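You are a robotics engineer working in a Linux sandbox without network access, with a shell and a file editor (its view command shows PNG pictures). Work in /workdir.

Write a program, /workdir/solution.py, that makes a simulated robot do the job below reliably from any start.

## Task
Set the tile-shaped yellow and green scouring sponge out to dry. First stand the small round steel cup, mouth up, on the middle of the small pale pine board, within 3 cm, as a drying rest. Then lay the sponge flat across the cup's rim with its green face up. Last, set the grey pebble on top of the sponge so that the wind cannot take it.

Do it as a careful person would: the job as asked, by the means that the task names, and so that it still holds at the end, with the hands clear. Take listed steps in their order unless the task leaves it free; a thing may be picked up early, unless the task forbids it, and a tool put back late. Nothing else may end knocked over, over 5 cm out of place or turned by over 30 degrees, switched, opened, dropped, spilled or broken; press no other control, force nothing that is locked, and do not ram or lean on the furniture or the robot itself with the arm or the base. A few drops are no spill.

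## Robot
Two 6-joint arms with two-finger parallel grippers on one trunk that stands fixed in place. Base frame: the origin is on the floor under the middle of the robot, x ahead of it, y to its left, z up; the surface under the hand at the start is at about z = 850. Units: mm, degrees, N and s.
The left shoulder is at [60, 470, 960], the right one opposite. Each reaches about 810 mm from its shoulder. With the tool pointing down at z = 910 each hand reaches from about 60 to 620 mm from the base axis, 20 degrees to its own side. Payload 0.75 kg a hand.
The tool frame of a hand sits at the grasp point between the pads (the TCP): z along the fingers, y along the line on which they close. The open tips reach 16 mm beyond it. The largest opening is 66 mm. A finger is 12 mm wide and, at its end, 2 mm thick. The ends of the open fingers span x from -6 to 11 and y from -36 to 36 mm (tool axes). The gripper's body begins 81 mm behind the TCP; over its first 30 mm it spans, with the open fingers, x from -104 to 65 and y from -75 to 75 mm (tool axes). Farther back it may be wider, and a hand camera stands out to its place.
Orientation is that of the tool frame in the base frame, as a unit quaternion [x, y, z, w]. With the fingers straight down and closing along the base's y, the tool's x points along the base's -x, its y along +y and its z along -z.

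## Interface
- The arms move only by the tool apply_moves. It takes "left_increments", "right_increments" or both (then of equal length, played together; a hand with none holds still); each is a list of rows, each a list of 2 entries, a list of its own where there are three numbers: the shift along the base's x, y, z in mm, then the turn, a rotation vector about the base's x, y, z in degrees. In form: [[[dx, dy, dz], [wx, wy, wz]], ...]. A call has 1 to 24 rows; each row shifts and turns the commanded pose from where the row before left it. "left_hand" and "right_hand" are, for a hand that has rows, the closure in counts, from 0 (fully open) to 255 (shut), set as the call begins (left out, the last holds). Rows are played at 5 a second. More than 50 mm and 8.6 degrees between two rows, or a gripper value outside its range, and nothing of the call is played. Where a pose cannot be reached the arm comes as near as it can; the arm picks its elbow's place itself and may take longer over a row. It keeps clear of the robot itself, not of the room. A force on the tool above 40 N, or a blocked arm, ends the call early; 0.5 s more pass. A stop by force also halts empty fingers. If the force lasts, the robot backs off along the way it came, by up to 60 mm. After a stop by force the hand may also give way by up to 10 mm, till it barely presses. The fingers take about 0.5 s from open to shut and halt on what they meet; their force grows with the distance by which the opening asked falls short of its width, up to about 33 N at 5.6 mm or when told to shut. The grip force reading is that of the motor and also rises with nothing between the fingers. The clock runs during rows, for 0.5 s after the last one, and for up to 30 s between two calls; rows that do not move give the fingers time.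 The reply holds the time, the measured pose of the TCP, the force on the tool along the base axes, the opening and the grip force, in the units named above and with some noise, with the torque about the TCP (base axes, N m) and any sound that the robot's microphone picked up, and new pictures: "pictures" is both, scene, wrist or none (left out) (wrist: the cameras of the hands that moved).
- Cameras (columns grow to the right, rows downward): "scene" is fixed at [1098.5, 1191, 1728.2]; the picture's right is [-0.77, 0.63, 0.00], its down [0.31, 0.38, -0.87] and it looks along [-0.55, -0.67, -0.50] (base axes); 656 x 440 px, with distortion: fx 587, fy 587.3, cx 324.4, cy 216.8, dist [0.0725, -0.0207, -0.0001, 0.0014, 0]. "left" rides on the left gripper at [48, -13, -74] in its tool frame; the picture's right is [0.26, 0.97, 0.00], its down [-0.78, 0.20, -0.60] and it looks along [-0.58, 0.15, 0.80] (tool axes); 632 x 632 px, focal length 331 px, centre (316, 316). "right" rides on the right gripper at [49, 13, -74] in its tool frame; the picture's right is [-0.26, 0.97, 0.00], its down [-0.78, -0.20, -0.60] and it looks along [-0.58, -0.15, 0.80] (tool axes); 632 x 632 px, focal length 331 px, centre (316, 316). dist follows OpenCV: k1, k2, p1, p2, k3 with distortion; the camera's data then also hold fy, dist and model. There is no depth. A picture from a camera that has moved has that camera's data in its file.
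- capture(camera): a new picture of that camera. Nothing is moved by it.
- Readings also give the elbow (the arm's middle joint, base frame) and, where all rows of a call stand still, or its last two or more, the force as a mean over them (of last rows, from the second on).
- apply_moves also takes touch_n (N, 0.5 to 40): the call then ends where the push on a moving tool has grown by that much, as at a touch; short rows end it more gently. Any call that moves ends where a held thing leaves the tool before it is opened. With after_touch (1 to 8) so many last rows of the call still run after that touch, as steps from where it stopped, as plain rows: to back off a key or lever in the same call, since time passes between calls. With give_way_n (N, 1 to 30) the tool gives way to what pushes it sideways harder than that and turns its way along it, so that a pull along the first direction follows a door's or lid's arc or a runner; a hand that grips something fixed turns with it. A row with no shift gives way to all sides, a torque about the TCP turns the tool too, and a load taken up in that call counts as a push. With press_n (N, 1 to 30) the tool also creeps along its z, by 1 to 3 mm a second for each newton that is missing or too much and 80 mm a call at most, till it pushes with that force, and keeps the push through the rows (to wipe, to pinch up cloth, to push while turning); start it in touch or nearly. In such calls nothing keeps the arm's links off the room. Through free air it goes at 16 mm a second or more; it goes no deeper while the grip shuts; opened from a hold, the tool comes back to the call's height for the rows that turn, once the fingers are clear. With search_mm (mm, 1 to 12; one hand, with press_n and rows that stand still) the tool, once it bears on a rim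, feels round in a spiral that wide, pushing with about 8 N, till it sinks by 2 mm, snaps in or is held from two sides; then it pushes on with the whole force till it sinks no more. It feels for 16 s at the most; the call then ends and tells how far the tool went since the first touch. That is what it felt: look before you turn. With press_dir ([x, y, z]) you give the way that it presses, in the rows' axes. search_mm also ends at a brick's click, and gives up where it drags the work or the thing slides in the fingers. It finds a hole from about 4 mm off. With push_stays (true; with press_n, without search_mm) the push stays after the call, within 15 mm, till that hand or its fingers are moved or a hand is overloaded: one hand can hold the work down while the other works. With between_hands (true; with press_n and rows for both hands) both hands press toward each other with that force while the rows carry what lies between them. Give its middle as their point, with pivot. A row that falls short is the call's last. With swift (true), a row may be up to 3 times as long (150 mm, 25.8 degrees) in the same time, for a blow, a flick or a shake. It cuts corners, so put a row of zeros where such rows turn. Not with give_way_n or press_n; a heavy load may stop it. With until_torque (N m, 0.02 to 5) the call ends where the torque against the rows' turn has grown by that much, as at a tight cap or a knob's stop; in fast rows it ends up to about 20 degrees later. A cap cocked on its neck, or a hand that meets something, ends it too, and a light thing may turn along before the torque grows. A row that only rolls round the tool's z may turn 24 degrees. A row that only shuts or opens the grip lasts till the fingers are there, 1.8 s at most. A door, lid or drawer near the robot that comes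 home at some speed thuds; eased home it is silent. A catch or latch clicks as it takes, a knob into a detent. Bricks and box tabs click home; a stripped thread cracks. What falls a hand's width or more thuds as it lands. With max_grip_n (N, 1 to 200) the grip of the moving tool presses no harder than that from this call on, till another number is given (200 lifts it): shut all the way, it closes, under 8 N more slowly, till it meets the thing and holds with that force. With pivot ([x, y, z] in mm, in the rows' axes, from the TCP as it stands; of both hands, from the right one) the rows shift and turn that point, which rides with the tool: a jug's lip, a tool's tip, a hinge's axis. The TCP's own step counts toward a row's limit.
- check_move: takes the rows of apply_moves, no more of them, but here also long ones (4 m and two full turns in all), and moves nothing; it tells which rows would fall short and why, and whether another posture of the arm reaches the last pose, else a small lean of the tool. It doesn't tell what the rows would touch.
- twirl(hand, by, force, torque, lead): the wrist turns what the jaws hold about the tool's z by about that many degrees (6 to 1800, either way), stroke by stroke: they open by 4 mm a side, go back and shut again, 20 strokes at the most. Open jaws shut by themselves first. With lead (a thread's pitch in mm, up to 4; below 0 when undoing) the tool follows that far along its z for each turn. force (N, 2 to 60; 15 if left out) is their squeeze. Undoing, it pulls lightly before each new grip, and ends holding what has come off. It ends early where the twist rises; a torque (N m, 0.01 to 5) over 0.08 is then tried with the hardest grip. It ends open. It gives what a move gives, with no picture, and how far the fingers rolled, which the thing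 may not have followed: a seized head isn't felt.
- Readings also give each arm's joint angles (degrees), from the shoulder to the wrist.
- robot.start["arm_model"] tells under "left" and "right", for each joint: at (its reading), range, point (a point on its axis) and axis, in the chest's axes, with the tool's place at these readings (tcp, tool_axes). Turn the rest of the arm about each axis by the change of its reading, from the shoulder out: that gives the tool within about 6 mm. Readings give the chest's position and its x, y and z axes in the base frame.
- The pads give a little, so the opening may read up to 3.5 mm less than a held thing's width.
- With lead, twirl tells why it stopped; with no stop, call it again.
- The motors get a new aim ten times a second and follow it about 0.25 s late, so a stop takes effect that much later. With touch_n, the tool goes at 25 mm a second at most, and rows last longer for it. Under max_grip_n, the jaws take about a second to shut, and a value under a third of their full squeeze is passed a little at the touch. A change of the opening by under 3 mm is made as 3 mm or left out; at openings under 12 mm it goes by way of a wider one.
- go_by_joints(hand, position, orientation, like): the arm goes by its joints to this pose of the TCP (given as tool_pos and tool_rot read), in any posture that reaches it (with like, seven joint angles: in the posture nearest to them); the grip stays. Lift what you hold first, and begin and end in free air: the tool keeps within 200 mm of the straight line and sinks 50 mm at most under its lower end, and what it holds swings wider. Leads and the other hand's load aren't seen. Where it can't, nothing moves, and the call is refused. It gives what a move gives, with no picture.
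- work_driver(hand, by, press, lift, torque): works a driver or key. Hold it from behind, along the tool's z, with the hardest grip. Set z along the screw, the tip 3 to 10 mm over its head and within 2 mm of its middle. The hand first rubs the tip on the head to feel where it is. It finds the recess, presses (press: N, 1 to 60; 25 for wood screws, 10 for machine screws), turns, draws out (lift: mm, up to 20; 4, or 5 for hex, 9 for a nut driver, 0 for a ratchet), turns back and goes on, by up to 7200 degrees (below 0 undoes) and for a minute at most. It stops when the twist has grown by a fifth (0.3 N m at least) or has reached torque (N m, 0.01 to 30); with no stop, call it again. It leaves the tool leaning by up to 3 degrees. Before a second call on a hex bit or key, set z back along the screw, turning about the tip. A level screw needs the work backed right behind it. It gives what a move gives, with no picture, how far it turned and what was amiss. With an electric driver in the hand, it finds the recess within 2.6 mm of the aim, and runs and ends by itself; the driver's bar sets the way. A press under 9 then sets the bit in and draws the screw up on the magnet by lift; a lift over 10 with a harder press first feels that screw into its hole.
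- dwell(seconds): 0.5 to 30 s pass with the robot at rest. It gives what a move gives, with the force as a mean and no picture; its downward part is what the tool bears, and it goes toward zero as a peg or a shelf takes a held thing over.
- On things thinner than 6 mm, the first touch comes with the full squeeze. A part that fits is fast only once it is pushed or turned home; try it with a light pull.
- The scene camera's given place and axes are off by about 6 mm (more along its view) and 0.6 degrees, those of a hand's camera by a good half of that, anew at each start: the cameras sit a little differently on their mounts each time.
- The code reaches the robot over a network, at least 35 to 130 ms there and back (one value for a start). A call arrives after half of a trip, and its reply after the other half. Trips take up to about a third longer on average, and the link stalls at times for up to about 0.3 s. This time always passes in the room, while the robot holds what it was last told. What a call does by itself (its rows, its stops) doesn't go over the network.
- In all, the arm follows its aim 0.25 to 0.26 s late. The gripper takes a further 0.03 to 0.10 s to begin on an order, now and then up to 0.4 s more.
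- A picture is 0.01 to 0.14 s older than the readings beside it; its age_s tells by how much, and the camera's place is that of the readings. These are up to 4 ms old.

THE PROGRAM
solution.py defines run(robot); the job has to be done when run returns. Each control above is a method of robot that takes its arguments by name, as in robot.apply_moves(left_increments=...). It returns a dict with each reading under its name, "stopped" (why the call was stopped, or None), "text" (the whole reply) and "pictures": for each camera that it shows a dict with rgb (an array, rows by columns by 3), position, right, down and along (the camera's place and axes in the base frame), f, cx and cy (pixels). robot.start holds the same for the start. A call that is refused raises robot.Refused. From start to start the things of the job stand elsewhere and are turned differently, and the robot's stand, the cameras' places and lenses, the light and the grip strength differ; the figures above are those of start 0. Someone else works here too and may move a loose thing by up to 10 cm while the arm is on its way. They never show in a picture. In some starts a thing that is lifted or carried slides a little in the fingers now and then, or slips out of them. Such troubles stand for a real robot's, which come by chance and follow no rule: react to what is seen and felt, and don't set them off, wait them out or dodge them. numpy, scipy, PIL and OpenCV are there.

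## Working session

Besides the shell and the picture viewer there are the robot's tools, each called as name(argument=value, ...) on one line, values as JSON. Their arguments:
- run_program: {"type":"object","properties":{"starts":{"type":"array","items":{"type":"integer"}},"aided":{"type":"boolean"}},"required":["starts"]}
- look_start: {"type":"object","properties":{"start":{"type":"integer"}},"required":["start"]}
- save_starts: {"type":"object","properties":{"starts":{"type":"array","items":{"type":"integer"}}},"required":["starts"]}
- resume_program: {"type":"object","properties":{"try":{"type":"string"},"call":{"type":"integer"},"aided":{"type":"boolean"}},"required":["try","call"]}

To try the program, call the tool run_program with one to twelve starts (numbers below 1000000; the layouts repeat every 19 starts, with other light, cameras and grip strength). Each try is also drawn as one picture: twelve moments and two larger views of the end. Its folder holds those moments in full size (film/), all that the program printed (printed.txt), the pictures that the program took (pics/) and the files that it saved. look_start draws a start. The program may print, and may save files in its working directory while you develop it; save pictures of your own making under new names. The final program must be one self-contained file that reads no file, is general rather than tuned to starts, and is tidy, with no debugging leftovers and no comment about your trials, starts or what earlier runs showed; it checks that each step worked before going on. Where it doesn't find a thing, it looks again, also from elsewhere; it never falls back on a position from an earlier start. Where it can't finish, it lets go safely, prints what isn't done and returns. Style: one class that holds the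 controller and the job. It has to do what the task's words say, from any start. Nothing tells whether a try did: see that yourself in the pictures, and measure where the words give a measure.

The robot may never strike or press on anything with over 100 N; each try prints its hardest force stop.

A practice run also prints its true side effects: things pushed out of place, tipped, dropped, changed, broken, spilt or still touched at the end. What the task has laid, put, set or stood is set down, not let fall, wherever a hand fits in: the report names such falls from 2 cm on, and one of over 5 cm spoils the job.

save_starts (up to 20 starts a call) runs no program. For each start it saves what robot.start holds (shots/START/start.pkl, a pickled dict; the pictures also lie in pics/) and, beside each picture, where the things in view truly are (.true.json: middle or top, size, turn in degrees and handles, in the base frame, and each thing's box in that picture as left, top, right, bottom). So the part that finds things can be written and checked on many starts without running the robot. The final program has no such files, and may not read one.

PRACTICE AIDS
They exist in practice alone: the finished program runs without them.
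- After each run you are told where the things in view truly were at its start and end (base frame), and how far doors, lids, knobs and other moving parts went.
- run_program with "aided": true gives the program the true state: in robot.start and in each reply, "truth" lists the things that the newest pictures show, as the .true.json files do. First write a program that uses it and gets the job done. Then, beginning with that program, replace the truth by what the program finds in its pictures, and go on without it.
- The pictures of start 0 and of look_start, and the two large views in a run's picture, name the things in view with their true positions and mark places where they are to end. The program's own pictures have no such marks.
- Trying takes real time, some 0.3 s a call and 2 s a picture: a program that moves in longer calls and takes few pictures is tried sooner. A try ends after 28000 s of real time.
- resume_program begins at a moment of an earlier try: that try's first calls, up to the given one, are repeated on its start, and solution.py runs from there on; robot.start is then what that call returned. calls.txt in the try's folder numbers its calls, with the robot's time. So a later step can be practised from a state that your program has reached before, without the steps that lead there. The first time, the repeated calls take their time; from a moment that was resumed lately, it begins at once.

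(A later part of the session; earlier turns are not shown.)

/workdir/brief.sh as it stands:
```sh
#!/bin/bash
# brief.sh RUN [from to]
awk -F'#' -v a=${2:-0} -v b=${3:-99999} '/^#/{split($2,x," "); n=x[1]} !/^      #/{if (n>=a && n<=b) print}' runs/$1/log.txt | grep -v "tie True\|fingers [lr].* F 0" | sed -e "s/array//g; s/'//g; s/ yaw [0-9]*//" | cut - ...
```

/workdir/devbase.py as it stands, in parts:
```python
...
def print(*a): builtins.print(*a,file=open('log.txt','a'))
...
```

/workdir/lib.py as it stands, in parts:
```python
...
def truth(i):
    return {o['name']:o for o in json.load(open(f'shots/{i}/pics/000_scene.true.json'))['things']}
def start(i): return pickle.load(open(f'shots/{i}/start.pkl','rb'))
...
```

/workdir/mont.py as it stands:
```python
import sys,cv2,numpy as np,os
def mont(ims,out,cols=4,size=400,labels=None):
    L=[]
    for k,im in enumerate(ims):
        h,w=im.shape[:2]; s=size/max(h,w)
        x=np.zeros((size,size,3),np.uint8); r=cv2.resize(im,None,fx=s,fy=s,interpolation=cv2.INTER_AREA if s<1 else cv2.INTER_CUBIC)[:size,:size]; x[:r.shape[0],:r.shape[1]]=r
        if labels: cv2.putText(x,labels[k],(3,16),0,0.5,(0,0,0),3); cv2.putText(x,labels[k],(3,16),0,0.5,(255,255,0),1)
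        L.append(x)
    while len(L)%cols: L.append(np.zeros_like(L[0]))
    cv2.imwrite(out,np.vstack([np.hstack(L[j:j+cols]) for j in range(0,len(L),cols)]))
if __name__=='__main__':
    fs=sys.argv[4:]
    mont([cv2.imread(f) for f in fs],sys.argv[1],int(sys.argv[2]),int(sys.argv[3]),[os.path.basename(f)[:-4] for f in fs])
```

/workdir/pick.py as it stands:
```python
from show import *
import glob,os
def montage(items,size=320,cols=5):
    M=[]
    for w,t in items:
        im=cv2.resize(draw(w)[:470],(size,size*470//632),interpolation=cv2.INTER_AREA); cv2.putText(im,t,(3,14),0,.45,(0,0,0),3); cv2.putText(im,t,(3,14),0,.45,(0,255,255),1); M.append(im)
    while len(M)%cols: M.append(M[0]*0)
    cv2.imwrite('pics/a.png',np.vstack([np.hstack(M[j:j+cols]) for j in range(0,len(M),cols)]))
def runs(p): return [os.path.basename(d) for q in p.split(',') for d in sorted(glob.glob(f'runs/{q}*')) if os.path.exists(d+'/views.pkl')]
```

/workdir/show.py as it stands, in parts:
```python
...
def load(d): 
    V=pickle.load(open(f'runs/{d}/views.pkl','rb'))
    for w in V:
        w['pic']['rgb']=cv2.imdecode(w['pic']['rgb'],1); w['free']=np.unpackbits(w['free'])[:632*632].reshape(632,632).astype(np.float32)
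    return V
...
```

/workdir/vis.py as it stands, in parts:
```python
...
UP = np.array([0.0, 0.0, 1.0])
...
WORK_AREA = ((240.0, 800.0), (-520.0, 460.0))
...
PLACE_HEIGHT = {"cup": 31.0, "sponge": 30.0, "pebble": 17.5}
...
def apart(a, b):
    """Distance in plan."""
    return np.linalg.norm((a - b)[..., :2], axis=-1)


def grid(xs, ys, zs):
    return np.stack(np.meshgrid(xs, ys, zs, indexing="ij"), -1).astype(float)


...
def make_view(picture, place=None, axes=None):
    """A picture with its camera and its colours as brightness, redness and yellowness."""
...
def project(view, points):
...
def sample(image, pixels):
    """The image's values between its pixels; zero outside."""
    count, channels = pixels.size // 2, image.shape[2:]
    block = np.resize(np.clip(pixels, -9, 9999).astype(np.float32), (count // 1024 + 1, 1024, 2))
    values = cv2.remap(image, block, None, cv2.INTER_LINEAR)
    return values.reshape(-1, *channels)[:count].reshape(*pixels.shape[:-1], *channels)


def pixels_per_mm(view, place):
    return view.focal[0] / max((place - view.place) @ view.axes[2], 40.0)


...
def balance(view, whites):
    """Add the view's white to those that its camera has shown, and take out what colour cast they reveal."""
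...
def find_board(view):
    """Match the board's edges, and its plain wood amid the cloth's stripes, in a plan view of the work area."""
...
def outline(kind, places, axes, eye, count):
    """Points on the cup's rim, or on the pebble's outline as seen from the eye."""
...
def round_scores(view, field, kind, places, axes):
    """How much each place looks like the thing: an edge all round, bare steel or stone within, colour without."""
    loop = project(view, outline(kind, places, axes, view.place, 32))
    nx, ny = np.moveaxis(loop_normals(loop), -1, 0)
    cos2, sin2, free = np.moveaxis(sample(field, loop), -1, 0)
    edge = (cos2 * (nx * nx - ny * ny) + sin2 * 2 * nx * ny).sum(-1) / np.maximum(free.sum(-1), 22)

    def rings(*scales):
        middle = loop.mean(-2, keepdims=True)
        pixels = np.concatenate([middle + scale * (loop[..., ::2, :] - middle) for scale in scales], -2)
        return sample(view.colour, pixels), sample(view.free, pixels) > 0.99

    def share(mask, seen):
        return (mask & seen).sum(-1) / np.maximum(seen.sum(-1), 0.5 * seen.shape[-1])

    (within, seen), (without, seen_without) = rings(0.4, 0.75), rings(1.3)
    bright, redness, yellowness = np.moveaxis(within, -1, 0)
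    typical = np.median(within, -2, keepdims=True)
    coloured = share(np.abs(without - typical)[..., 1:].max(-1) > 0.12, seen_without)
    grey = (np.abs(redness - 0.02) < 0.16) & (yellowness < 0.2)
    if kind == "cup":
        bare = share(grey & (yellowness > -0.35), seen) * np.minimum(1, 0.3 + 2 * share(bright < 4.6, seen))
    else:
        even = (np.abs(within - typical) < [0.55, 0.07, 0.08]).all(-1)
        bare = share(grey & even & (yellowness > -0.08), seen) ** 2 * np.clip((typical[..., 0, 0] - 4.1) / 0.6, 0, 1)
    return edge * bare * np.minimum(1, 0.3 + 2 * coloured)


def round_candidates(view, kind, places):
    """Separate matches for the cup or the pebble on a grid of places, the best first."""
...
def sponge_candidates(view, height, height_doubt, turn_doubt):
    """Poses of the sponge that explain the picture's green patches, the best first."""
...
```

```bash
cd /workdir; for r in 132 134; do echo == $r; W=200 ./brief.sh 025_start$r 0 140 | grep -v "lowered\|fingers" | head -42; done; echo; W=200 ./brief.sh 025_start131 | grep "STEPS\|PLAN\|TROUBLE" | cut -c1-150
```

```text
== 132
#4 STEPS 0 board [472.5 -97.5 865. ] {cup: ([652., 106., 881.]), sponge: ([ 339., -341.,  880.]), pebble: ([326., 168., 868.])} shift [0. 0. 0.] cup-board None
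   TRUE cup-board [179.  203.   15.5] sponge-cup [-310.  -444.    -0.5] pebble-sponge [-18.  507.  -12.5]
#4 t=5.6 PLAN {cost: 6.9, kind: cup, hand: left, tilt: 45, side: -1, take: -31.6, put: -74.0, spot: None}
#7 search cup [656.7 116.7 877.8] sc 0.96 slant 6.4 -true [ 1.7  0.7 -2.7]
#7 t=15.9 PLAN {cost: 7.0, kind: cup, hand: left, tilt: 45, side: 1, take: -31.7, put: -34.1, spot: None}
#9 follow cup [642.5 113.6 887.2] sc 0.68 slant 3.1 -true [-12.5  -2.4   6.7]
#12 follow cup [652.1 111.6 879.6] sc 0.89 slant 0.3 -true [-2.9 -4.4 -0.9]
#18 follow cup [652.  114.4 880.7] sc 0.79 slant 2.4 -true [-3.  -1.6  0.2]
#47 follow cup [472.7 -73.3 893.6] sc 0.96 slant 1.7 -true [ 0.7  6.7 -1.9]
#49 tie False [0.5 9.5 0. ]
#49 STEPS 0 board [473. -88. 865.] {sponge: ([ 340., -332.,  880.]), pebble: ([326., 178., 868.]), cup: ([473., -73., 894.])} shift [0.5 9.5 0. ] cup-board None
   TRUE cup-board [-4.   7.  30.5] sponge-cup [-127.  -248.   -15.5] pebble-sponge [-18.  507.  -12.5]
#49 t=80.3 PLAN {cost: 0.0, kind: cup, hand: right, tilt: 20, side: 1, take: 43.9, put: 42.8, spot: None}
#52 search cup [474.2 -72.1 891.3] sc 0.93 slant 1.7 -true [ 2.2  7.9 -4.2]
#52 tie False [0.5 9.5 0. ]
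#54 tie False [0.5 9.5 0. ]
#54 t=94.4 PLAN {cost: 0.0, kind: cup, hand: right, tilt: 20, side: -1, take: 44.1, put: 42.8, spot: None}
#57 follow cup [468.7 -77.4 896.8] sc 0.99 slant 0.5 -true [-3.3  2.6  1.3]
#60 follow cup [468.8 -78.2 897.3] sc 0.83 slant 0.4 -true [-3.2  1.8  1.8]
#65 follow cup [469.2 -78.4 897.4] sc 0.81 slant 0.4 -true [-2.8  1.6  1.9]
#71 tie False [0.5 9.5 0. ]
#87 follow cup [476.1 -88.6 892.5] sc 0.86 slant 3.4 -true [ 1.1  6.4 -3. ]
#91 tie False [0.5 9.5 0. ]
#91 STEPS 0 board [473. -88. 865.] {sponge: ([ 340., -332.,  880.]), pebble: ([326., 178., 868.]), cup: ([476., -89., 893.])} shift [0.5 9.5 0. ] cup-board None
   TRUE cup-board [-1.  -8.  30.5] sponge-cup [-130.  -233.   -15.5] pebble-sponge [-18.  507.  -12.5]
#91 t=142.1 PLAN {cost: 0.0, kind: cup, hand: right, tilt: 20, side: 1, take: 42.5, put: 42.8, spot: None}
#94 search cup [470.6 -91.2 890.4] sc 0.97 slant 3.0 -true [-4.4  3.8 -5.1]
#94 tie False [0.5 9.5 0. ]
#96 tie False [0.5 9.5 0. ]
#96 t=156.0 PLAN {cost: 0.0, kind: cup, hand: right, tilt: 20, side: -1, take: 42.0, put: 42.8, spot: None}
#99 follow cup [472.4 -96.7 894.5] sc 0.92 slant 2.7 -true [-2.6 -1.7 -1. ]
#102 follow cup [471.4 -93.4 896.6] sc 0.85 slant 0.7 -true [-3.6  1.6  1.1]
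#108 follow cup [471.6 -93.  897.1] sc 0.79 slant 0.4 -true [-3.4  2.   1.6]
#114 tie False [0.5 9.5 0. ]
#131 follow cup [481.6 -85.1 893.3] sc 0.82 slant 2.2 -true [ 1.6  5.9 -2.2]
#135 tie False [0.5 9.5 0. ]
#135 STEPS 0 board [473. -88. 865.] {sponge: ([ 340., -332.,  880.]), pebble: ([326., 178., 868.]), cup: ([482., -85., 893.])} shift [0.5 9.5 0. ] cup-board None
   TRUE cup-board [ 4.  -4.  30.5] sponge-cup [-135.  -237.   -15.5] pebble-sponge [-18.  507.  -12.5]
#135 t=205.3 PLAN {cost: 0.0, kind: cup, hand: right, tilt: 20, side: 1, take: 42.4, put: 42.8, spot: None}
#137 search cup [475.6 -88.7 891.5] sc 0.97 slant 3.7 -true [-4.4  2.3 -4. ]
#137 tie False [0.5 9.5 0. ]
#140 tie False [0.5 9.5 0. ]
== 134
#4 STEPS 0 board [545. -50. 865.] {cup: ([672., 202., 881.]), sponge: ([ 395., -351.,  880.]), pebble: ([484., 220., 868.])} shift [0. 0. 0.] cup-board None
   TRUE cup-board [124.  253.   15.5] sponge-cup [-269.  -548.    -0.5] pebble-sponge [ 82.  565.  -12.5]
#4 t=5.9 PLAN {cost: 10.6, kind: cup, hand: left, tilt: 45, side: 1, take: -3.7, put: -27.0, spot: None}
#7 search cup [676.7 211.6 881.3] sc 0.92 slant 0.2 -true [-0.3 -3.4  0.8]
#7 t=15.3 PLAN {cost: 8.8, kind: cup, hand: left, tilt: 45, side: 1, take: -2.8, put: -26.2, spot: None}
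#9 follow cup [676.4 217.7 880.2] sc 0.76 slant 3.9 -true [-0.6  2.7 -0.3]
#12 follow cup [677.1 221.9 879.9] sc 0.88 slant 2.8 -true [ 0.1  6.9 -0.6]
#18 follow cup [674.9 222.8 883.3] sc 0.82 slant 2.0 -true [-2.1  7.8  2.8]
#50 follow cup [545.3 -23.7 894.5] sc 0.94 slant 1.0 -true [-1.7  2.3 -1. ]
#53 tie False [ 3.8 21.6  0. ]
#53 STEPS 0 board [548.8 -28.4 865. ] {sponge: ([ 399., -329.,  880.]), pebble: ([488., 241., 868.]), cup: ([545., -24., 894.])} shift [ 3.8 21.6  0. ] cup-board None
   TRUE cup-board [-6.  12.  30.5] sponge-cup [-139.  -307.   -15.5] pebble-sponge [ 82.  565.  -12.5]
#53 t=80.1 PLAN {cost: 2.3, kind: cup, hand: right, tilt: 35, side: -1, take: 42.6, put: 42.1, spot: None}
#56 search cup [544.9 -23.5 894. ] sc 0.96 slant 1.4 -true [-2.1  2.5 -1.5]
#56 tie False [ 3.8 21.6  0. ]
#58 tie False [ 3.8 21.6  0. ]
#58 t=94.6 PLAN {cost: 2.3, kind: cup, hand: right, tilt: 35, side: -1, take: 42.8, put: 42.1, spot: None}
#61 follow cup [543.9 -25.2 896.1] sc 1.00 slant 0.9 -true [-3.1  0.8  0.6]
#64 follow cup [545.6 -26.1 896.2] sc 0.99 slant 0.3 -true [-1.4 -0.1  0.7]
#70 follow cup [546.2 -26.4 896.5] sc 0.85 slant 0.9 -true [-0.8 -0.4  1. ]
#76 tie False [ 3.8 21.6  0. ]
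#94 follow cup [548.7 -29.1 895.1] sc 0.97 slant 0.7 -true [-1.3  0.9 -0.4]
#98 tie False [ 3.8 21.6  0. ]
#98 STEPS 0 board [548.8 -28.4 865. ] {sponge: ([ 399., -329.,  880.]), pebble: ([488., 247., 868.]), cup: ([549., -29., 895.])} shift [ 3.8 21.6  0. ] cup-board None
   TRUE cup-board [-3.   8.  30.5] sponge-cup [-142.  -303.   -15.5] pebble-sponge [ 82.  565.  -12.5]
#98 t=147.0 PLAN {cost: 2.3, kind: cup, hand: right, tilt: 35, side: -1, take: 42.1, put: 42.1, spot: None}
#100 search cup [548.6 -31.8 892.7] sc 0.93 slant 1.2 -true [-1.4 -1.8 -2.8]
#100 tie False [ 3.8 21.6  0. ]
#103 tie False [ 3.8 21.6  0. ]
#103 t=161.2 PLAN {cost: 2.3, kind: cup, hand: right, tilt: 35, side: -1, take: 42.1, put: 42.1, spot: None}
#105 follow cup [548.2 -30.9 895.3] sc 1.00 slant 0.3 -true [-1.8 -0.9 -0.2]
#108 follow cup [548.9 -31.9 896.6] sc 0.97 slant 1.0 -true [-1.1 -1.9  1.1]
#113 follow cup [550.1 -31.2 896.1] sc 0.83 slant 0.6 -true [ 0.1 -1.2  0.6]
#120 tie False [ 3.8 21.6  0. ]
#136 follow cup [547.  -29.9 895. ] sc 0.96 slant 0.8 -true [-1.   2.1 -0.5]
#140 tie False [ 3.8 21.6  0. ]
#140 STEPS 0 board [548.8 -28.4 865. ] {sponge: ([ 399., -329.,  880.]), pebble: ([488., 241., 868.]), cup: ([547., -30., 895.])} shift [ 3.8 21.6  0. ] cup-board None
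   TRUE cup-board [-5.   6.  30.5] sponge-cup [-140.  -301.   -15.5] pebble-sponge [ 82.  565.  -12.5]
#140 t=209.8 PLAN {cost: 2.3, kind: cup, hand: right, tilt: 35, side: -1, take: 42.1, put: 42.1, spot: None}

#5 STEPS 0 board [572.5 -42.5 865. ] {cup: ([573., 214., 881.]), sponge: ([ 503., -243.,  880.]), pebble: ([436., 164., 868.])} shift [0. 0. 0.] cup-b
#5 t=6.6 PLAN {cost: 22.2, kind: cup, hand: left, tilt: 45, side: 1, take: -46.6, put: -25.0, spot: None}
#8 t=15.7 PLAN {cost: 15.1, kind: cup, hand: left, tilt: 45, side: 1, take: -46.4, put: -25.1, spot: None}
#59 STEPS 1 board [574.  -45.1 865. ] {sponge: ([ 505., -246.,  880.]), pebble: ([438., 161., 868.]), cup: ([563., -33., 887.])} shift [ 1.5 -2.6  0. 
#59 t=84.1 PLAN {cost: 3.8, kind: sponge, hand: right, tilt: 30, side: 0, take: 23.8, put: 41.0, spot: None}
#62 t=91.7 PLAN {cost: 3.9, kind: sponge, hand: right, tilt: 30, side: 0, take: 22.6, put: 41.0, spot: None}
#105 STEPS 2 board [574.  -45.1 865. ] {pebble: ([438., 161., 868.]), cup: ([559., -26., 889.]), sponge: ([560., -28., 917.])} shift [ 1.5 -2.6  0. ] 
#105 t=143.6 PLAN {cost: 23.7, kind: pebble, hand: left, tilt: 45, side: 0, take: 355.0, put: -44.9, spot: None}
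#107 t=150.5 PLAN {cost: 23.8, kind: pebble, hand: left, tilt: 45, side: 0, take: 357.0, put: -44.9, spot: None}
#124 TROUBLE RuntimeError: the pebble slipped out of the fingers
#135 STEPS 2 board [574.  -45.1 865. ] {cup: ([559., -26., 889.]), sponge: ([561., -28., 917.]), pebble: ([448., 175., 868.])} shift [ 1.5 -2.6  0. ] 
#135 t=191.3 PLAN {cost: 24.3, kind: pebble, hand: left, tilt: 45, side: 0, take: 20.0, put: -44.8, spot: None}
#137 t=198.4 PLAN {cost: 22.3, kind: pebble, hand: left, tilt: 45, side: 0, take: 349.6, put: -44.8, spot: None}
#156 TROUBLE RuntimeError: the pebble slipped out of the fingers
#167 STEPS 2 board [574.  -45.1 865. ] {cup: ([559., -26., 889.]), sponge: ([560., -28., 916.]), pebble: ([444., 148., 868.])} shift [ 1.5 -2.6  0. ] 
#167 t=242.2 PLAN {cost: 25.7, kind: pebble, hand: left, tilt: 45, side: 0, take: 240.0, put: -44.9, spot: None}
#170 t=251.0 PLAN {cost: 23.2, kind: pebble, hand: left, tilt: 45, side: 0, take: 10.6, put: -44.9, spot: None}
#213 STEPS 0 board [574.  -45.1 865. ] {cup: ([559., -26., 889.]), sponge: ([552., -21., 920.]), pebble: ([548., -27., 941.])} shift [ 1.5 -2.6  0. ] 
#213 t=307.3 PLAN {cost: 16.2, kind: pebble, hand: left, tilt: 45, side: 0, take: -48.9, put: -60, spot: ([ 380., -150.,  850.])}
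#215 t=313.8 PLAN {cost: 12.0, kind: pebble, hand: left, tilt: 45, side: 0, take: 313.3, put: -60, spot: ([ 380., -150.,  850.])}
#220 t=326.8 PLAN {cost: 15.3, kind: pebble, hand: left, tilt: 45, side: 0, take: 308.8, put: -60, spot: ([ 380., -150.,  850.])}
#257 STEPS 0 board [574.  -45.1 865. ] {cup: ([559., -26., 889.]), sponge: ([552., -20., 918.]), pebble: ([ 388., -151.,  868.])} shift [ 1.5 -2.6  0.
#257 t=378.9 PLAN {cost: 0.1, kind: sponge, hand: right, tilt: 35, side: 0, take: 42.3, put: 60, spot: ([380.,  90., 850.])}
#259 t=386.2 PLAN {cost: 0.1, kind: sponge, hand: right, tilt: 35, side: 0, take: 42.2, put: 60, spot: ([380.,  90., 850.])}
#298 STEPS 1 board [573.  -45.2 865. ] {cup: ([562., -31., 887.]), pebble: ([ 388., -151.,  868.]), sponge: ([377.,  85., 880.])} shift [ 0.5 -2.7  0.
#298 t=431.6 PLAN {cost: 0.1, kind: sponge, hand: right, tilt: 35, side: 0, take: 60.8, put: 41.1, spot: None}
#300 t=439.3 PLAN {cost: 0.1, kind: sponge, hand: right, tilt: 35, side: 0, take: 60.3, put: 41.1, spot: None}
#348 STEPS 2 board [573.  -45.2 865. ] {cup: ([561., -23., 890.]), pebble: ([ 388., -151.,  868.]), sponge: ([562., -27., 916.])} shift [ 0.5 -2.7  0.
#348 t=493.7 PLAN {cost: 9.8, kind: pebble, hand: right, tilt: 40, side: 0, take: 100.0, put: 41.4, spot: None}
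#350 t=499.7 PLAN {cost: 12.0, kind: pebble, hand: right, tilt: 40, side: 0, take: 126.0, put: 41.4, spot: None}
#391 STEPS 3 board [573.  -45.2 865. ] {cup: ([561., -23., 890.]), sponge: ([562., -27., 915.]), pebble: ([557., -30., 934.])} shift [ 0.5 -2.7  0. ] 
```

```bash
cd /workdir && grep "TRUE" runs/025_start131/log.txt | cut -c1-140; awk '/^ *#(19[0-9]|20[0-9]|21[0-3]) /' runs/025_start131/log.txt | cut -c1-130; python - <<'EOF'
import glob,cv2,numpy as np,json
from vis import *
ims=[]
for r,p in (('132',[472,-80,895]),('134',[547,-26,895])):
    fs=sorted(glob.glob(f'runs/025_start{r}/pics/*scene.png')); print(len(fs),fs[:3])
    for f in fs[:2]:
        c=json.load(open(f[:-4]+'.json')); im=cv2.imread(f); 
        if not ims: print(c)
        c['rgb']=im[...,::-1]; 
        try: v=make_view(c); q=project(v,np.array(p,float)).astype(int)
        except Exception as e: print(e); q=(330,250)
        cr=im[max(0,q[1]-50):q[1]+50,max(0,q[0]-80):q[0]+80]; ims.append(cv2.resize(cr,(800,500),interpolation=cv2.INTER_CUBIC))
cv2.imwrite('pics/a.png',np.vstack([np.hstack(ims[:2]),np.hstack(ims[2:])]))
EOF
```

```text
   TRUE cup-board [ -1.  256.   15.5] sponge-cup [ -66.  -456.    -0.5] pebble-sponge [-71.  408.  -12.5]
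   TRUE cup-board [-12.   12.   30.5] sponge-cup [ -55.  -212.   -15.5] pebble-sponge [-71.  408.  -12.5]
   TRUE cup-board [-12.   12.   30.5] sponge-cup [-5.   3.5 30.5] pebble-sponge [-121.   192.5  -58.5]
   TRUE cup-board [-12.   12.   30.5] sponge-cup [-5.   3.5 30.5] pebble-sponge [-110.   204.5  -58.5]
   TRUE cup-board [-12.   12.   30.5] sponge-cup [-5.   3.5 30.5] pebble-sponge [-115.   180.5  -58.5]
   TRUE cup-board [-13.   14.   30.5] sponge-cup [-11.   10.2  30. ] pebble-sponge [ 2.  -3.2 17. ]
   TRUE cup-board [-13.   13.   30.5] sponge-cup [-12.  12.  30.] pebble-sponge [-162. -129.  -58.]
   TRUE cup-board [-13.   13.   30.5] sponge-cup [-181.8  118.5  -15.5] pebble-sponge [   7.8 -235.5  -12.5]
   TRUE cup-board [-13.   13.   30.5] sponge-cup [-1.5  3.5 30.5] pebble-sponge [-172.5 -120.5  -58.5]
   TRUE cup-board [-13.   13.   30.5] sponge-cup [-1.2  3.5 30.2] pebble-sponge [-3.8 -1.5 16.8]
      #190 l by [ 59.2 -82.5  -0.8] at [542.3  -3.9 983.3] lag [ 2.4  1.5 -3.1] w 48.6 reach 556 F 24
      #191 l by [ 15.6 -22.1  -8. ] at [557.8 -25.5 973. ] lag [ 2.5  1.  -0.8] w 48.6 reach 587 F 30
      #193 l by [-21.1  20.7   0. ] at [539.8  -6.5 950.2] lag [-0.6  2.6 22. ] w 48.2 reach 547 F 26
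      #194 l by [-3.1  1.7 24.1] at [537.1  -4.  972.3] lag [-1.   1.8 24. ] w 48.2 reach 544 F 20
#195 follow sponge [545.8 -23.8 926.5] sc 1.00 slant 2.0 yaw 41 -true [-2.2 -7.5  1. ]
      #196 l by [-12.1   0.8  11.8] at [523.9  -3.  980.5] lag [ 0.   1.6 27.7] w 48.2 reach 546 F 9
#197 follow sponge [545.  -22.7 925.7] sc 1.00 slant 0.3 yaw 41 -true [-3.  -6.5  0.2]
      #198 l by [ 19.3 -17.6   0. ] at [ 540.8  -20.  1008.6] lag [ 2.4  1.  -0.4] w 48.2 reach 569 F 27
      #199 l by [  2.4  -0.6 -28.1] at [544.2 -21.9 983.7] lag [ 1.4  2.3 -3.6] w 48.2 reach 571 F 16
      #200 l by [ -1.    1.3 -14.5] at [544.3 -20.1 968.2] lag [ 0.3  1.8 -2.7] w 48.2 reach 568 F 19
      #201 l by [-1.1 -0.5 -7.5] at [544.3 -20.5 963.1] lag [-0.8  1.6 -5.1] w 48.2 reach 566 F 7
      #202 l by [-1.1 -0.1 -5.2] at [543.9 -20.6 958.9] lag [-1.5  1.6 -6.2] w 48.2 reach 564 F 7
      #203 l by [-0.7 -0.  -4. ] at [542.5 -19.7 951.7] lag [-0.8  0.7 -3. ] w 48.2 reach 561 F 9
#203 lowered, over goal [-0.7  0.9  0.3]
#204 fingers left 66.1 F 0.0
      #205 l by [ 0.  0. 60.] at [ 543.5  -21.7 1006.5] lag [-2.   2.7  1.8] w 66.1 reach 580 F 24
      #207 l by [-223.5  741.7   78.5] at [ 317.2  717.4 1098.8] lag [  0.8   5.3 -12. ] w 66.1 reach 488 F 15
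      #208 l by [  2.8   2.6 -28.8] at [ 320.3  723.5 1073.2] lag [  0.5   1.8 -15.2] w 66.1 reach 479 F 5
      #209 r by [211.4 422.5 -36.8] at [ 507.3 -101.3 1028.1] lag [-7.3  6.1 -1.1] w 66.1 reach 542 F 22
#210 follow pebble [547.7 -27.3 940.8] sc 0.68 slant 0.4 yaw 131 -true [-2.3 -7.3 -1.7]
#210 follow sponge [552.2 -21.3 920.4] sc 0.99 slant 2.8 yaw 41 -true [ 4.2 -4.6 -5.1]
      #211 r by [-207.3 -418.7   56.9] at [ 306.7 -514.9 1091.1] lag [-14.    1.   -7.2] w 66.1 reach 414 F 11
      #212 r by [ -6.7  -5.1 -21.1] at [ 296.8 -520.5 1073. ] lag [-10.8   1.5 -10.2] w 66.1 reach 397 F 13
#213 STEPS 0 board [574.  -45.1 865. ] {'cup': array([559., -26., 889.]), 'sponge': array([552., -21., 920.]), 'pebble': array([54
#213 t=307.3 PLAN {'cost': 16.2, 'kind': 'pebble', 'hand': 'left', 'tilt': 45, 'side': 0, 'take': -48.9, 'put': -60, 'spot': array
25 ['runs/025_start132/pics/000_scene.png', 'runs/025_start132/pics/005_scene.png', 'runs/025_start132/pics/062_scene.png']
{'position': [986.8, 321.9, 1808.8], 'right': [-0.2106, 0.9776, 0.0], 'down': [0.7701, 0.1659, -0.616], 'along': [-0.6022, -0.1297, -0.7878], 'f': 492.7, 'cx': 324.4, 'cy': 216.8, 'fy': 492.9, 'dist': [0.0725, -0.0207, -0.0001, 0.0014, 0], 'model': 'radial', 'age_s': 0.104}
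25 ['runs/025_start134/pics/000_scene.png', 'runs/025_start134/pics/005_scene.png', 'runs/025_start134/pics/066_scene.png']
```

View /workdir/pics/a.png

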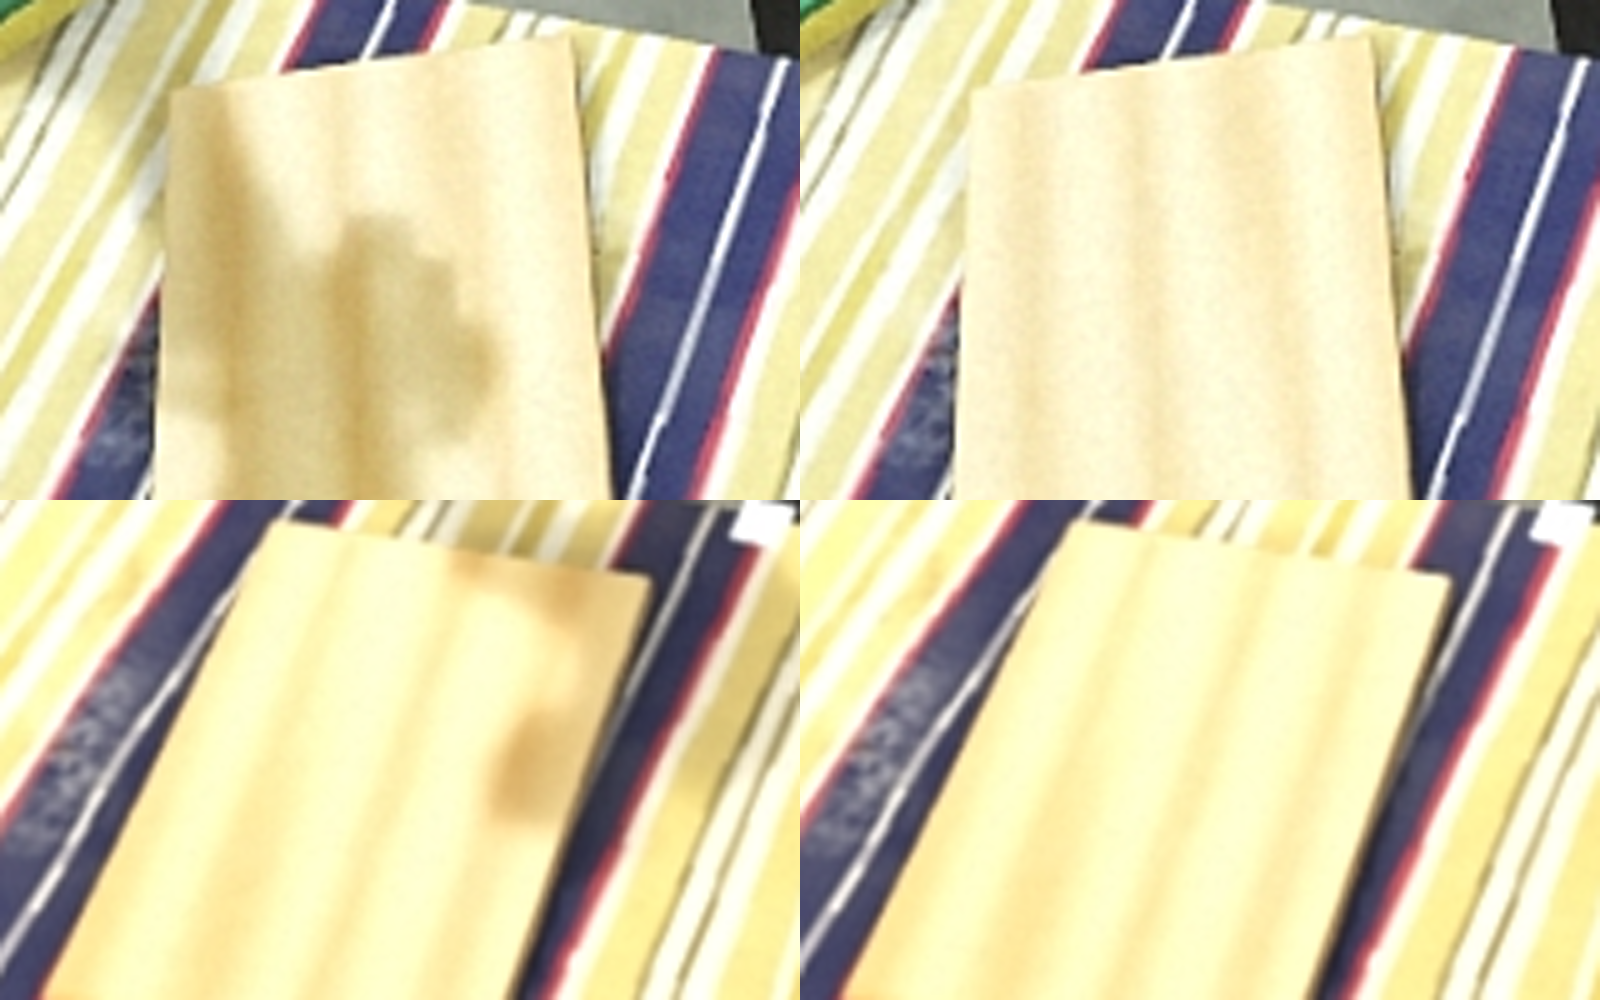

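```bash
cd /workdir && cat > c1.py <<'EOF'
import glob,cv2,numpy as np,json,sys
from vis import *
np.set_printoptions(suppress=True,precision=2,linewidth=200)
ims=[]
for r,p in (('132',[472,-80,895]),('134',[547,-26,895])):
    fs=sorted(glob.glob(f'runs/025_start{r}/pics/*scene.png'))
    f=fs[2]
    c=json.load(open(f[:-4]+'.json')); im=cv2.imread(f); c['rgb']=im[...,::-1]; v=make_view(c); wh=[]; balance(v,wh); print(wh)
    q=project(v,np.array(p,float)).astype(int)
    C=round_candidates(v,'cup',grid(np.arange(*WORK_AREA[0],3),np.arange(*WORK_AREA[1],3),[881]))
    print([(x.place.round(),round(float(x.score),2)) for x in C[:4]])
    b=min(C,key=lambda x:np.linalg.norm(project(v,x.place)-q)); loop=project(v,outline('cup',b.place,b.axes,v.place,16)); m=loop.mean(0)
    for s in (.4,.75,1.3): print(s,sample(v.colour,m+s*(loop-m)).T)
    cr=im[max(0,q[1]-30):q[1]+30,max(0,q[0]-45):q[0]+45]; ims.append(cv2.resize(cr,(600,400),interpolation=cv2.INTER_CUBIC))
cv2.imwrite('pics/a.png',np.hstack(ims))
EOF
python c1.py
```

```text
[array([0.  , 0.04], dtype=float32)]
[(array([291., 110., 881.]), 0.25), (array([741., 234., 881.]), 0.19), (array([464., -96., 881.]), 0.18), (array([682., 310., 881.]), 0.15)]
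0.4 [[ 5.59  5.58  5.58  5.59  5.58  5.58  5.58  5.49  5.27  5.17  5.06  5.13  5.35  5.56  5.58  5.58]
 [ 0.   -0.   -0.   -0.   -0.    0.   -0.   -0.02 -0.05 -0.06 -0.07 -0.06 -0.04 -0.01  0.    0.  ]
 [-0.   -0.   -0.    0.   -0.   -0.   -0.   -0.02 -0.04 -0.05 -0.07 -0.04 -0.03 -0.01 -0.   -0.  ]]
0.75 [[ 5.59  5.58  5.59  5.58  5.59  5.5   5.14  4.93  4.95  5.02  4.98  4.91  4.88  4.94  5.22  5.58]
 [ 0.   -0.   -0.   -0.01 -0.   -0.02 -0.08 -0.08 -0.07 -0.03 -0.06 -0.05 -0.08 -0.09 -0.06 -0.  ]
 [ 0.    0.   -0.   -0.    0.   -0.02 -0.06 -0.08 -0.06 -0.02 -0.02 -0.01 -0.05 -0.08 -0.05 -0.  ]]
1.3 [[ 5.21  5.23  5.28  5.28  5.38  5.42  5.4   5.4   5.46  5.53  5.45  5.49  5.52  5.51  5.51  5.48]
 [ 0.05  0.01 -0.01  0.02  0.05  0.04  0.06  0.06  0.05  0.02  0.06  0.03  0.02  0.03  0.03  0.03]
 [ 0.11  0.06  0.05  0.07  0.1   0.13  0.15  0.17  0.17  0.13  0.18  0.14  0.13  0.12  0.13  0.14]]
[array([0.  , 0.07], dtype=float32)]
[(array([706.,  41., 881.]), 0.33), (array([ 399., -145.,  881.]), 0.32), (array([333., 142., 881.]), 0.24), (array([441., 248., 881.]), 0.24)]
0.4 [[ 5.58  5.59  5.59  5.59  5.59  5.59  5.59  5.58  5.52  5.45  5.39  5.42  5.54  5.58  5.58  5.59]
 [-0.   -0.   -0.   -0.    0.    0.    0.   -0.   -0.01 -0.01 -0.01 -0.01 -0.    0.    0.   -0.  ]
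 [ 0.    0.    0.    0.   -0.   -0.   -0.   -0.    0.   -0.    0.    0.    0.   -0.   -0.    0.  ]]
0.75 [[ 5.59  5.58  5.58  5.59  5.59  5.55  5.24  5.04  4.92  4.97  4.94  4.86  4.83  4.97  5.38  5.58]
 [ 0.    0.    0.   -0.   -0.   -0.   -0.02 -0.02 -0.02  0.01 -0.   -0.   -0.02 -0.03 -0.01  0.  ]
 [-0.    0.    0.    0.    0.   -0.   -0.    0.    0.01  0.02  0.01  0.03 -0.   -0.02 -0.    0.  ]]
1.3 [[5.23 5.13 5.27 5.25 5.38 5.45 5.48 5.49 5.44 5.52 5.51 5.48 5.46 5.45 5.44 5.47]
 [0.11 0.11 0.07 0.07 0.08 0.08 0.06 0.04 0.08 0.01 0.01 0.03 0.06 0.08 0.09 0.06]
 [0.22 0.18 0.16 0.16 0.18 0.19 0.2  0.2  0.25 0.18 0.19 0.23 0.26 0.27 0.26 0.22]]
```

View /workdir/pics/a.png

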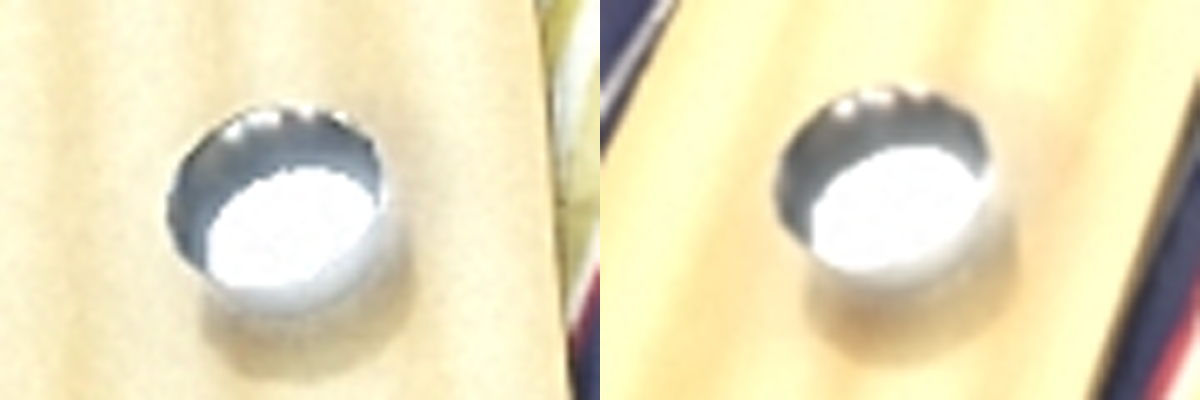

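save_starts(starts=[200,201,202,203,204,205,206,207,208,209,210,211,212,213,214,215,216,217,218,219])

```text
shots/200: start.pkl, pics/000_scene.true.json, pics/000_right.true.json, pics/000_left.true.json
shots/201: start.pkl, pics/000_scene.true.json, pics/000_right.true.json, pics/000_left.true.json
shots/202: start.pkl, pics/000_scene.true.json, pics/000_right.true.json, pics/000_left.true.json
shots/203: start.pkl, pics/000_scene.true.json, pics/000_right.true.json, pics/000_left.true.json
shots/204: start.pkl, pics/000_scene.true.json, pics/000_right.true.json, pics/000_left.true.json
shots/205: start.pkl, pics/000_scene.true.json, pics/000_right.true.json, pics/000_left.true.json
shots/206: start.pkl, pics/000_scene.true.json, pics/000_right.true.json, pics/000_left.true.json
shots/207: start.pkl, pics/000_scene.true.json, pics/000_right.true.json, pics/000_left.true.json
shots/208: start.pkl, pics/000_scene.true.json, pics/000_right.true.json, pics/000_left.true.json
shots/209: start.pkl, pics/000_scene.true.json, pics/000_right.true.json, pics/000_left.true.json
shots/210: start.pkl, pics/000_scene.true.json, pics/000_right.true.json, pics/000_left.true.json
shots/211: start.pkl, pics/000_scene.true.json, pics/000_right.true.json, pics/000_left.true.json
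shots/212: start.pkl, pics/000_scene.true.json, pics/000_right.true.json, pics/000_left.true.json
shots/213: start.pkl, pics/000_scene.true.json, pics/000_right.true.json, pics/000_left.true.json
shots/214: start.pkl, pics/000_scene.true.json, pics/000_right.true.json, pics/000_left.true.json
shots/215: start.pkl, pics/000_scene.true.json, pics/000_right.true.json, pics/000_left.true.json
shots/216: start.pkl, pics/000_scene.true.json, pics/000_right.true.json, pics/000_left.true.json
shots/217: start.pkl, pics/000_scene.true.json, pics/000_right.true.json, pics/000_left.true.json
shots/218: start.pkl, pics/000_scene.true.json, pics/000_right.true.json, pics/000_left.true.json
shots/219: start.pkl, pics/000_scene.true.json, pics/000_right.true.json, pics/000_left.true.json
```

save_starts(starts=[220,221,222,223,224,225,226,227,228,229,230,231,232,233,234,235,236,237,238,239])

```text
shots/220: start.pkl, pics/000_scene.true.json, pics/000_right.true.json, pics/000_left.true.json
shots/221: start.pkl, pics/000_scene.true.json, pics/000_right.true.json, pics/000_left.true.json
shots/222: start.pkl, pics/000_scene.true.json, pics/000_right.true.json, pics/000_left.true.json
shots/223: start.pkl, pics/000_scene.true.json, pics/000_right.true.json, pics/000_left.true.json
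shots/224: start.pkl, pics/000_scene.true.json, pics/000_right.true.json, pics/000_left.true.json
shots/225: start.pkl, pics/000_scene.true.json, pics/000_right.true.json, pics/000_left.true.json
shots/226: start.pkl, pics/000_scene.true.json, pics/000_right.true.json, pics/000_left.true.json
shots/227: start.pkl, pics/000_scene.true.json, pics/000_right.true.json, pics/000_left.true.json
shots/228: start.pkl, pics/000_scene.true.json, pics/000_right.true.json, pics/000_left.true.json
shots/229: start.pkl, pics/000_scene.true.json, pics/000_right.true.json, pics/000_left.true.json
shots/230: start.pkl, pics/000_scene.true.json, pics/000_right.true.json, pics/000_left.true.json
shots/231: start.pkl, pics/000_scene.true.json, pics/000_right.true.json, pics/000_left.true.json
shots/232: start.pkl, pics/000_scene.true.json, pics/000_right.true.json, pics/000_left.true.json
shots/233: start.pkl, pics/000_scene.true.json, pics/000_right.true.json, pics/000_left.true.json
shots/234: start.pkl, pics/000_scene.true.json, pics/000_right.true.json, pics/000_left.true.json
shots/235: start.pkl, pics/000_scene.true.json, pics/000_right.true.json, pics/000_left.true.json
shots/236: start.pkl, pics/000_scene.true.json, pics/000_right.true.json, pics/000_left.true.json
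shots/237: start.pkl, pics/000_scene.true.json, pics/000_right.true.json, pics/000_left.true.json
shots/238: start.pkl, pics/000_scene.true.json, pics/000_right.true.json, pics/000_left.true.json
shots/239: start.pkl, pics/000_scene.true.json, pics/000_right.true.json, pics/000_left.true.json
```

save_starts(starts=[240,241,242,243,244,245,246,247,248,249,250,251,252,253,254,255,256,257,258,259])

```text
shots/240: start.pkl, pics/000_scene.true.json, pics/000_right.true.json, pics/000_left.true.json
shots/241: start.pkl, pics/000_scene.true.json, pics/000_right.true.json, pics/000_left.true.json
shots/242: start.pkl, pics/000_scene.true.json, pics/000_right.true.json, pics/000_left.true.json
shots/243: start.pkl, pics/000_scene.true.json, pics/000_right.true.json, pics/000_left.true.json
shots/244: start.pkl, pics/000_scene.true.json, pics/000_right.true.json, pics/000_left.true.json
shots/245: start.pkl, pics/000_scene.true.json, pics/000_right.true.json, pics/000_left.true.json
shots/246: start.pkl, pics/000_scene.true.json, pics/000_right.true.json, pics/000_left.true.json
shots/247: start.pkl, pics/000_scene.true.json, pics/000_right.true.json, pics/000_left.true.json
shots/248: start.pkl, pics/000_scene.true.json, pics/000_right.true.json, pics/000_left.true.json
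shots/249: start.pkl, pics/000_scene.true.json, pics/000_right.true.json, pics/000_left.true.json
shots/250: start.pkl, pics/000_scene.true.json, pics/000_right.true.json, pics/000_left.true.json
shots/251: start.pkl, pics/000_scene.true.json, pics/000_right.true.json, pics/000_left.true.json
shots/252: start.pkl, pics/000_scene.true.json, pics/000_right.true.json, pics/000_left.true.json
shots/253: start.pkl, pics/000_scene.true.json, pics/000_right.true.json, pics/000_left.true.json
shots/254: start.pkl, pics/000_scene.true.json, pics/000_right.true.json, pics/000_left.true.json
shots/255: start.pkl, pics/000_scene.true.json, pics/000_right.true.json, pics/000_left.true.json
shots/256: start.pkl, pics/000_scene.true.json, pics/000_right.true.json, pics/000_left.true.json
shots/257: start.pkl, pics/000_scene.true.json, pics/000_right.true.json, pics/000_left.true.json
shots/258: start.pkl, pics/000_scene.true.json, pics/000_right.true.json, pics/000_left.true.json
shots/259: start.pkl, pics/000_scene.true.json, pics/000_right.true.json, pics/000_left.true.json
```

```bash
cd /workdir && cat lib.py | head -30; cat s1.py | head -40; ls shots | wc -l
```

```text
import pickle,json,numpy as np,cv2
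from scipy.spatial.transform import Rotation as Rot
def proj(p,P):
    P=np.atleast_2d(P)-p['position']
    R=np.array([p['right'],p['down'],p['along']])
    c=P@R.T
    x,y=c[:,0]/c[:,2],c[:,1]/c[:,2]
    if 'dist' in p:
        k1,k2,p1,p2,k3=p['dist']; r2=x*x+y*y; k=1+k1*r2+k2*r2*r2+k3*r2**3
        x,y=x*k+2*p1*x*y+p2*(r2+2*x*x),y*k+p1*(r2+2*y*y)+2*p2*x*y
    return np.c_[p['f']*x+p['cx'],p.get('fy',p['f'])*y+p['cy']]
def truth(i):
    return {o['name']:o for o in json.load(open(f'shots/{i}/pics/000_scene.true.json'))['things']}
def start(i): return pickle.load(open(f'shots/{i}/start.pkl','rb'))
def board_corners(o,z=865):
    a=np.radians(o['yaw']); u=np.array([np.cos(a),np.sin(a),0]); v=np.array([-np.sin(a),np.cos(a),0])
    c=np.array([o['centre'][0],o['centre'][1],z])
    return np.array([c+u*95*s+v*130*t for s,t in((1,1),(1,-1),(-1,-1),(-1,1))])
from mont import mont
def ortho(p,z,x0=250,x1=800,y0=-500,y1=420,res=2,img=None):
    X,Y=np.meshgrid(np.arange(x0,x1,res),np.arange(y0,y1,res),indexing='ij')
    uv=proj(p,np.c_[X.ravel(),Y.ravel(),np.full(X.size,z)]).astype(np.float32).reshape(*X.shape,2)
    return cv2.remap(p['rgb'] if img is None else img,uv[...,0],uv[...,1],cv2.INTER_LINEAR)
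# search on every logged high view: hits, misses, false accepts
from pick import *
from vis import *
from multiprocessing import Pool
cv2.setNumThreads(1)
NAME = {"cup": "pastry ring", "pebble": "cloth weight"}
def one(r):
    out=[]; wh={'left':[],'right':[]}
    for w in load(r):
        v=view(w); balance(v,wh[w['hand']])
        fs=[(k,g) for how,k,f,g in w['fits'] if how=='search' and w['tcp'][2]>975 and not w['held']]
        if not fs or any(k=='pebble' and f and how=='follow' for how,k,f,g in w['fits']): continue
        around=fs[0][1]['place']
        for kind in NAME:
            if any(n not in w['truth'] for n in NAME.values()): continue
            T={k:np.array(w['truth'][n]['centre']) for k,n in NAME.items()}
            steps=np.arange(-135,136,3.); low=TABLE_Z+PLACE_HEIGHT[kind]
            G=round_candidates(v,kind,grid(steps+around[0],steps+around[1],np.arange(low-12,low+30,15)))
            tv=sample(v.free,project(v,outline(kind,T[kind]+UP*(15.5 if kind=='cup' else 0),np.eye(3),v.place,32))).mean()*(np.abs(T[kind]-around)[:2].max()<135)
            res=[]
            for g in G[:2]:
                if g.score<.3: continue
                f=fit_round(v,kind,g,20,10)
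                loop=outline(kind,f.place,f.axes,v.place,32); P=project(v,loop.mean(0)+(loop-loop.mean(0))*np.linspace(.1,.85,6)[:,None,None]); c=sample(v.colour,P)[sample(v.free,P)>.99]
                if len(c)<5: continue
                other='cup' if kind=='pebble' else 'pebble'
                res.append(('T' if apart(f.place,T[kind])<30 else 'O' if apart(f.place,T[other])<50 else 'F',g.score,f.score,cloth_within(v,kind,f),*np.percentile(c[:,0],[10,50,90]),f.place[2]-low))
            out.append((r,w['n'],kind,tv,res))
    return out
if __name__=='__main__':
    R=sum(Pool(2).map(one,runs('008,009,010')),[]); pickle.dump(R,open('s1.pkl','wb'))
160
```

```bash
cd /workdir && cp vis.py vis_old.py && python - <<'EOF'
s=open('vis.py').read()
old='''        bare = share(grey & (yellowness > -0.35), seen) * np.minimum(1, 0.3 + 2 * share(bright < 4.6, seen))
'''
new='''        shaded = bright < np.maximum(4.6, np.median(without[..., 0], -1, keepdims=True) - 0.25)
        bare = share(grey & (yellowness > -0.35), seen) * np.minimum(1, 0.3 + 2 * share(shaded, seen))
'''
assert old in s; open('vis.py','w').write(s.replace(old,new))
EOF
cat > c2.py <<'EOF'
import glob,json,os,pickle,sys,numpy as np,cv2,vis,vis_old
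from vis import *
from lib import truth,start
from multiprocessing import Pool
cv2.setNumThreads(1)
G=lambda h: grid(np.arange(*WORK_AREA[0],3),np.arange(*WORK_AREA[1],3),[h])
def rate(v,M,kind,p):
    C=M.round_candidates(v,kind,G(850+PLACE_HEIGHT[kind])); q=project(v,p); s=pixels_per_mm(v,p)
    d=[np.linalg.norm(project(v,c.place)-q)/s for c in C]
    return max([c.score for c,x in zip(C,d) if x<28],default=0),max([c.score for c,x in zip(C,d) if x>=45],default=0)
def shot(i):
    v=make_view(start(i)['pictures']['scene']); balance(v,[]); T=truth(i); b=find_board(v)
    P=lambda n,up:np.array(T[n]['centre'])+UP*up
    sp=[c for c in sponge_candidates(v,880,.5,.3) if c.score>.33]
    br=np.median(sample(v.colour,project(v,P('pine board',8)+grid([-30,0,30],[-30,0,30],[0]).reshape(-1,3))),0)
    return dict(i=i,br=br,old=rate(v,vis_old,'cup',P('pastry ring',16)),new=rate(v,vis,'cup',P('pastry ring',16)),peb=rate(v,vis,'pebble',P('cloth weight',0)),
      board=(apart(b.place,P('pine board',0)),b.score) if b else (999,0),sponge=(apart(sp[0].place,np.mean(T['scouring sponge']['corners'],0)),sp[0].score) if sp else (999,0))
def run(d):
    for f in sorted(glob.glob(d+'/pics/*scene.png'))[2:5]:
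        c=json.load(open(f[:-4]+'.json')); c['rgb']=cv2.imread(f)[...,::-1]; v=make_view(c); balance(v,[]); b=find_board(v)
        if not b: continue
        p=b.place+UP*31; col=sample(v.colour,project(v,p+grid([-15,0,15],[-15,0,15],[0]).reshape(-1,3)))
        if np.median(col[:,2])<.08 and np.median(col[:,1])>-.2: return dict(i=d[5:],old=rate(v,vis_old,'cup',p),new=rate(v,vis,'cup',p))
if __name__=='__main__':
    with Pool(2) as P:
        S=P.map(shot,sorted(map(int,os.listdir('shots')))); R=[x for x in P.map(run,sorted(glob.glob('runs/0[12][0-9]*'))) if x]
    pickle.dump((S,R),open('c2.pkl','wb'))
EOF
time python c2.py; cat > c3.py <<'EOF'
import pickle,numpy as np
np.set_printoptions(suppress=True,precision=2,linewidth=200)
S,R=pickle.load(open('c2.pkl','rb'))
for nm,L,ks in (('shots',S,('old','new','peb')),('onboard',R,('old','new'))):
    for k in ks:
        a=np.array([x[k] for x in L]); print(nm,len(L),k,'true pct0,2,5,10,50',np.percentile(a[:,0],[0,2,5,10,50]),'false 50,90,100',np.percentile(a[:,1],[50,90,100]),'beaten',(a[:,1]>a[:,0]).sum(),'low',[(x['i'],round(float(x[k][0]),2)) for x in L if x[k][0]<.33][:14])
for k in ('board','sponge'):
    a=np.array([x[k] for x in S]); print(k,'err',np.percentile(a[:,0],[50,90,100]),'score',np.percentile(a[:,1],[0,5,50]),[(x['i'],np.array(x[k])) for x in S if x[k][0]>32])
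b=np.array([x['br'] for x in S]); print('board colour',np.percentile(b,[0,5,50,95,100],axis=0).T); print('brightest',[S[i]['i'] for i in np.argsort(-b[:,0])[:10]],'darkest',[S[i]['i'] for i in np.argsort(b[:,0])[:8]])
EOF
python c3.py
```

```text
Still running in the background as job /tmp/bash_jobs.1000/0a8239056054 (pid 8627).
```

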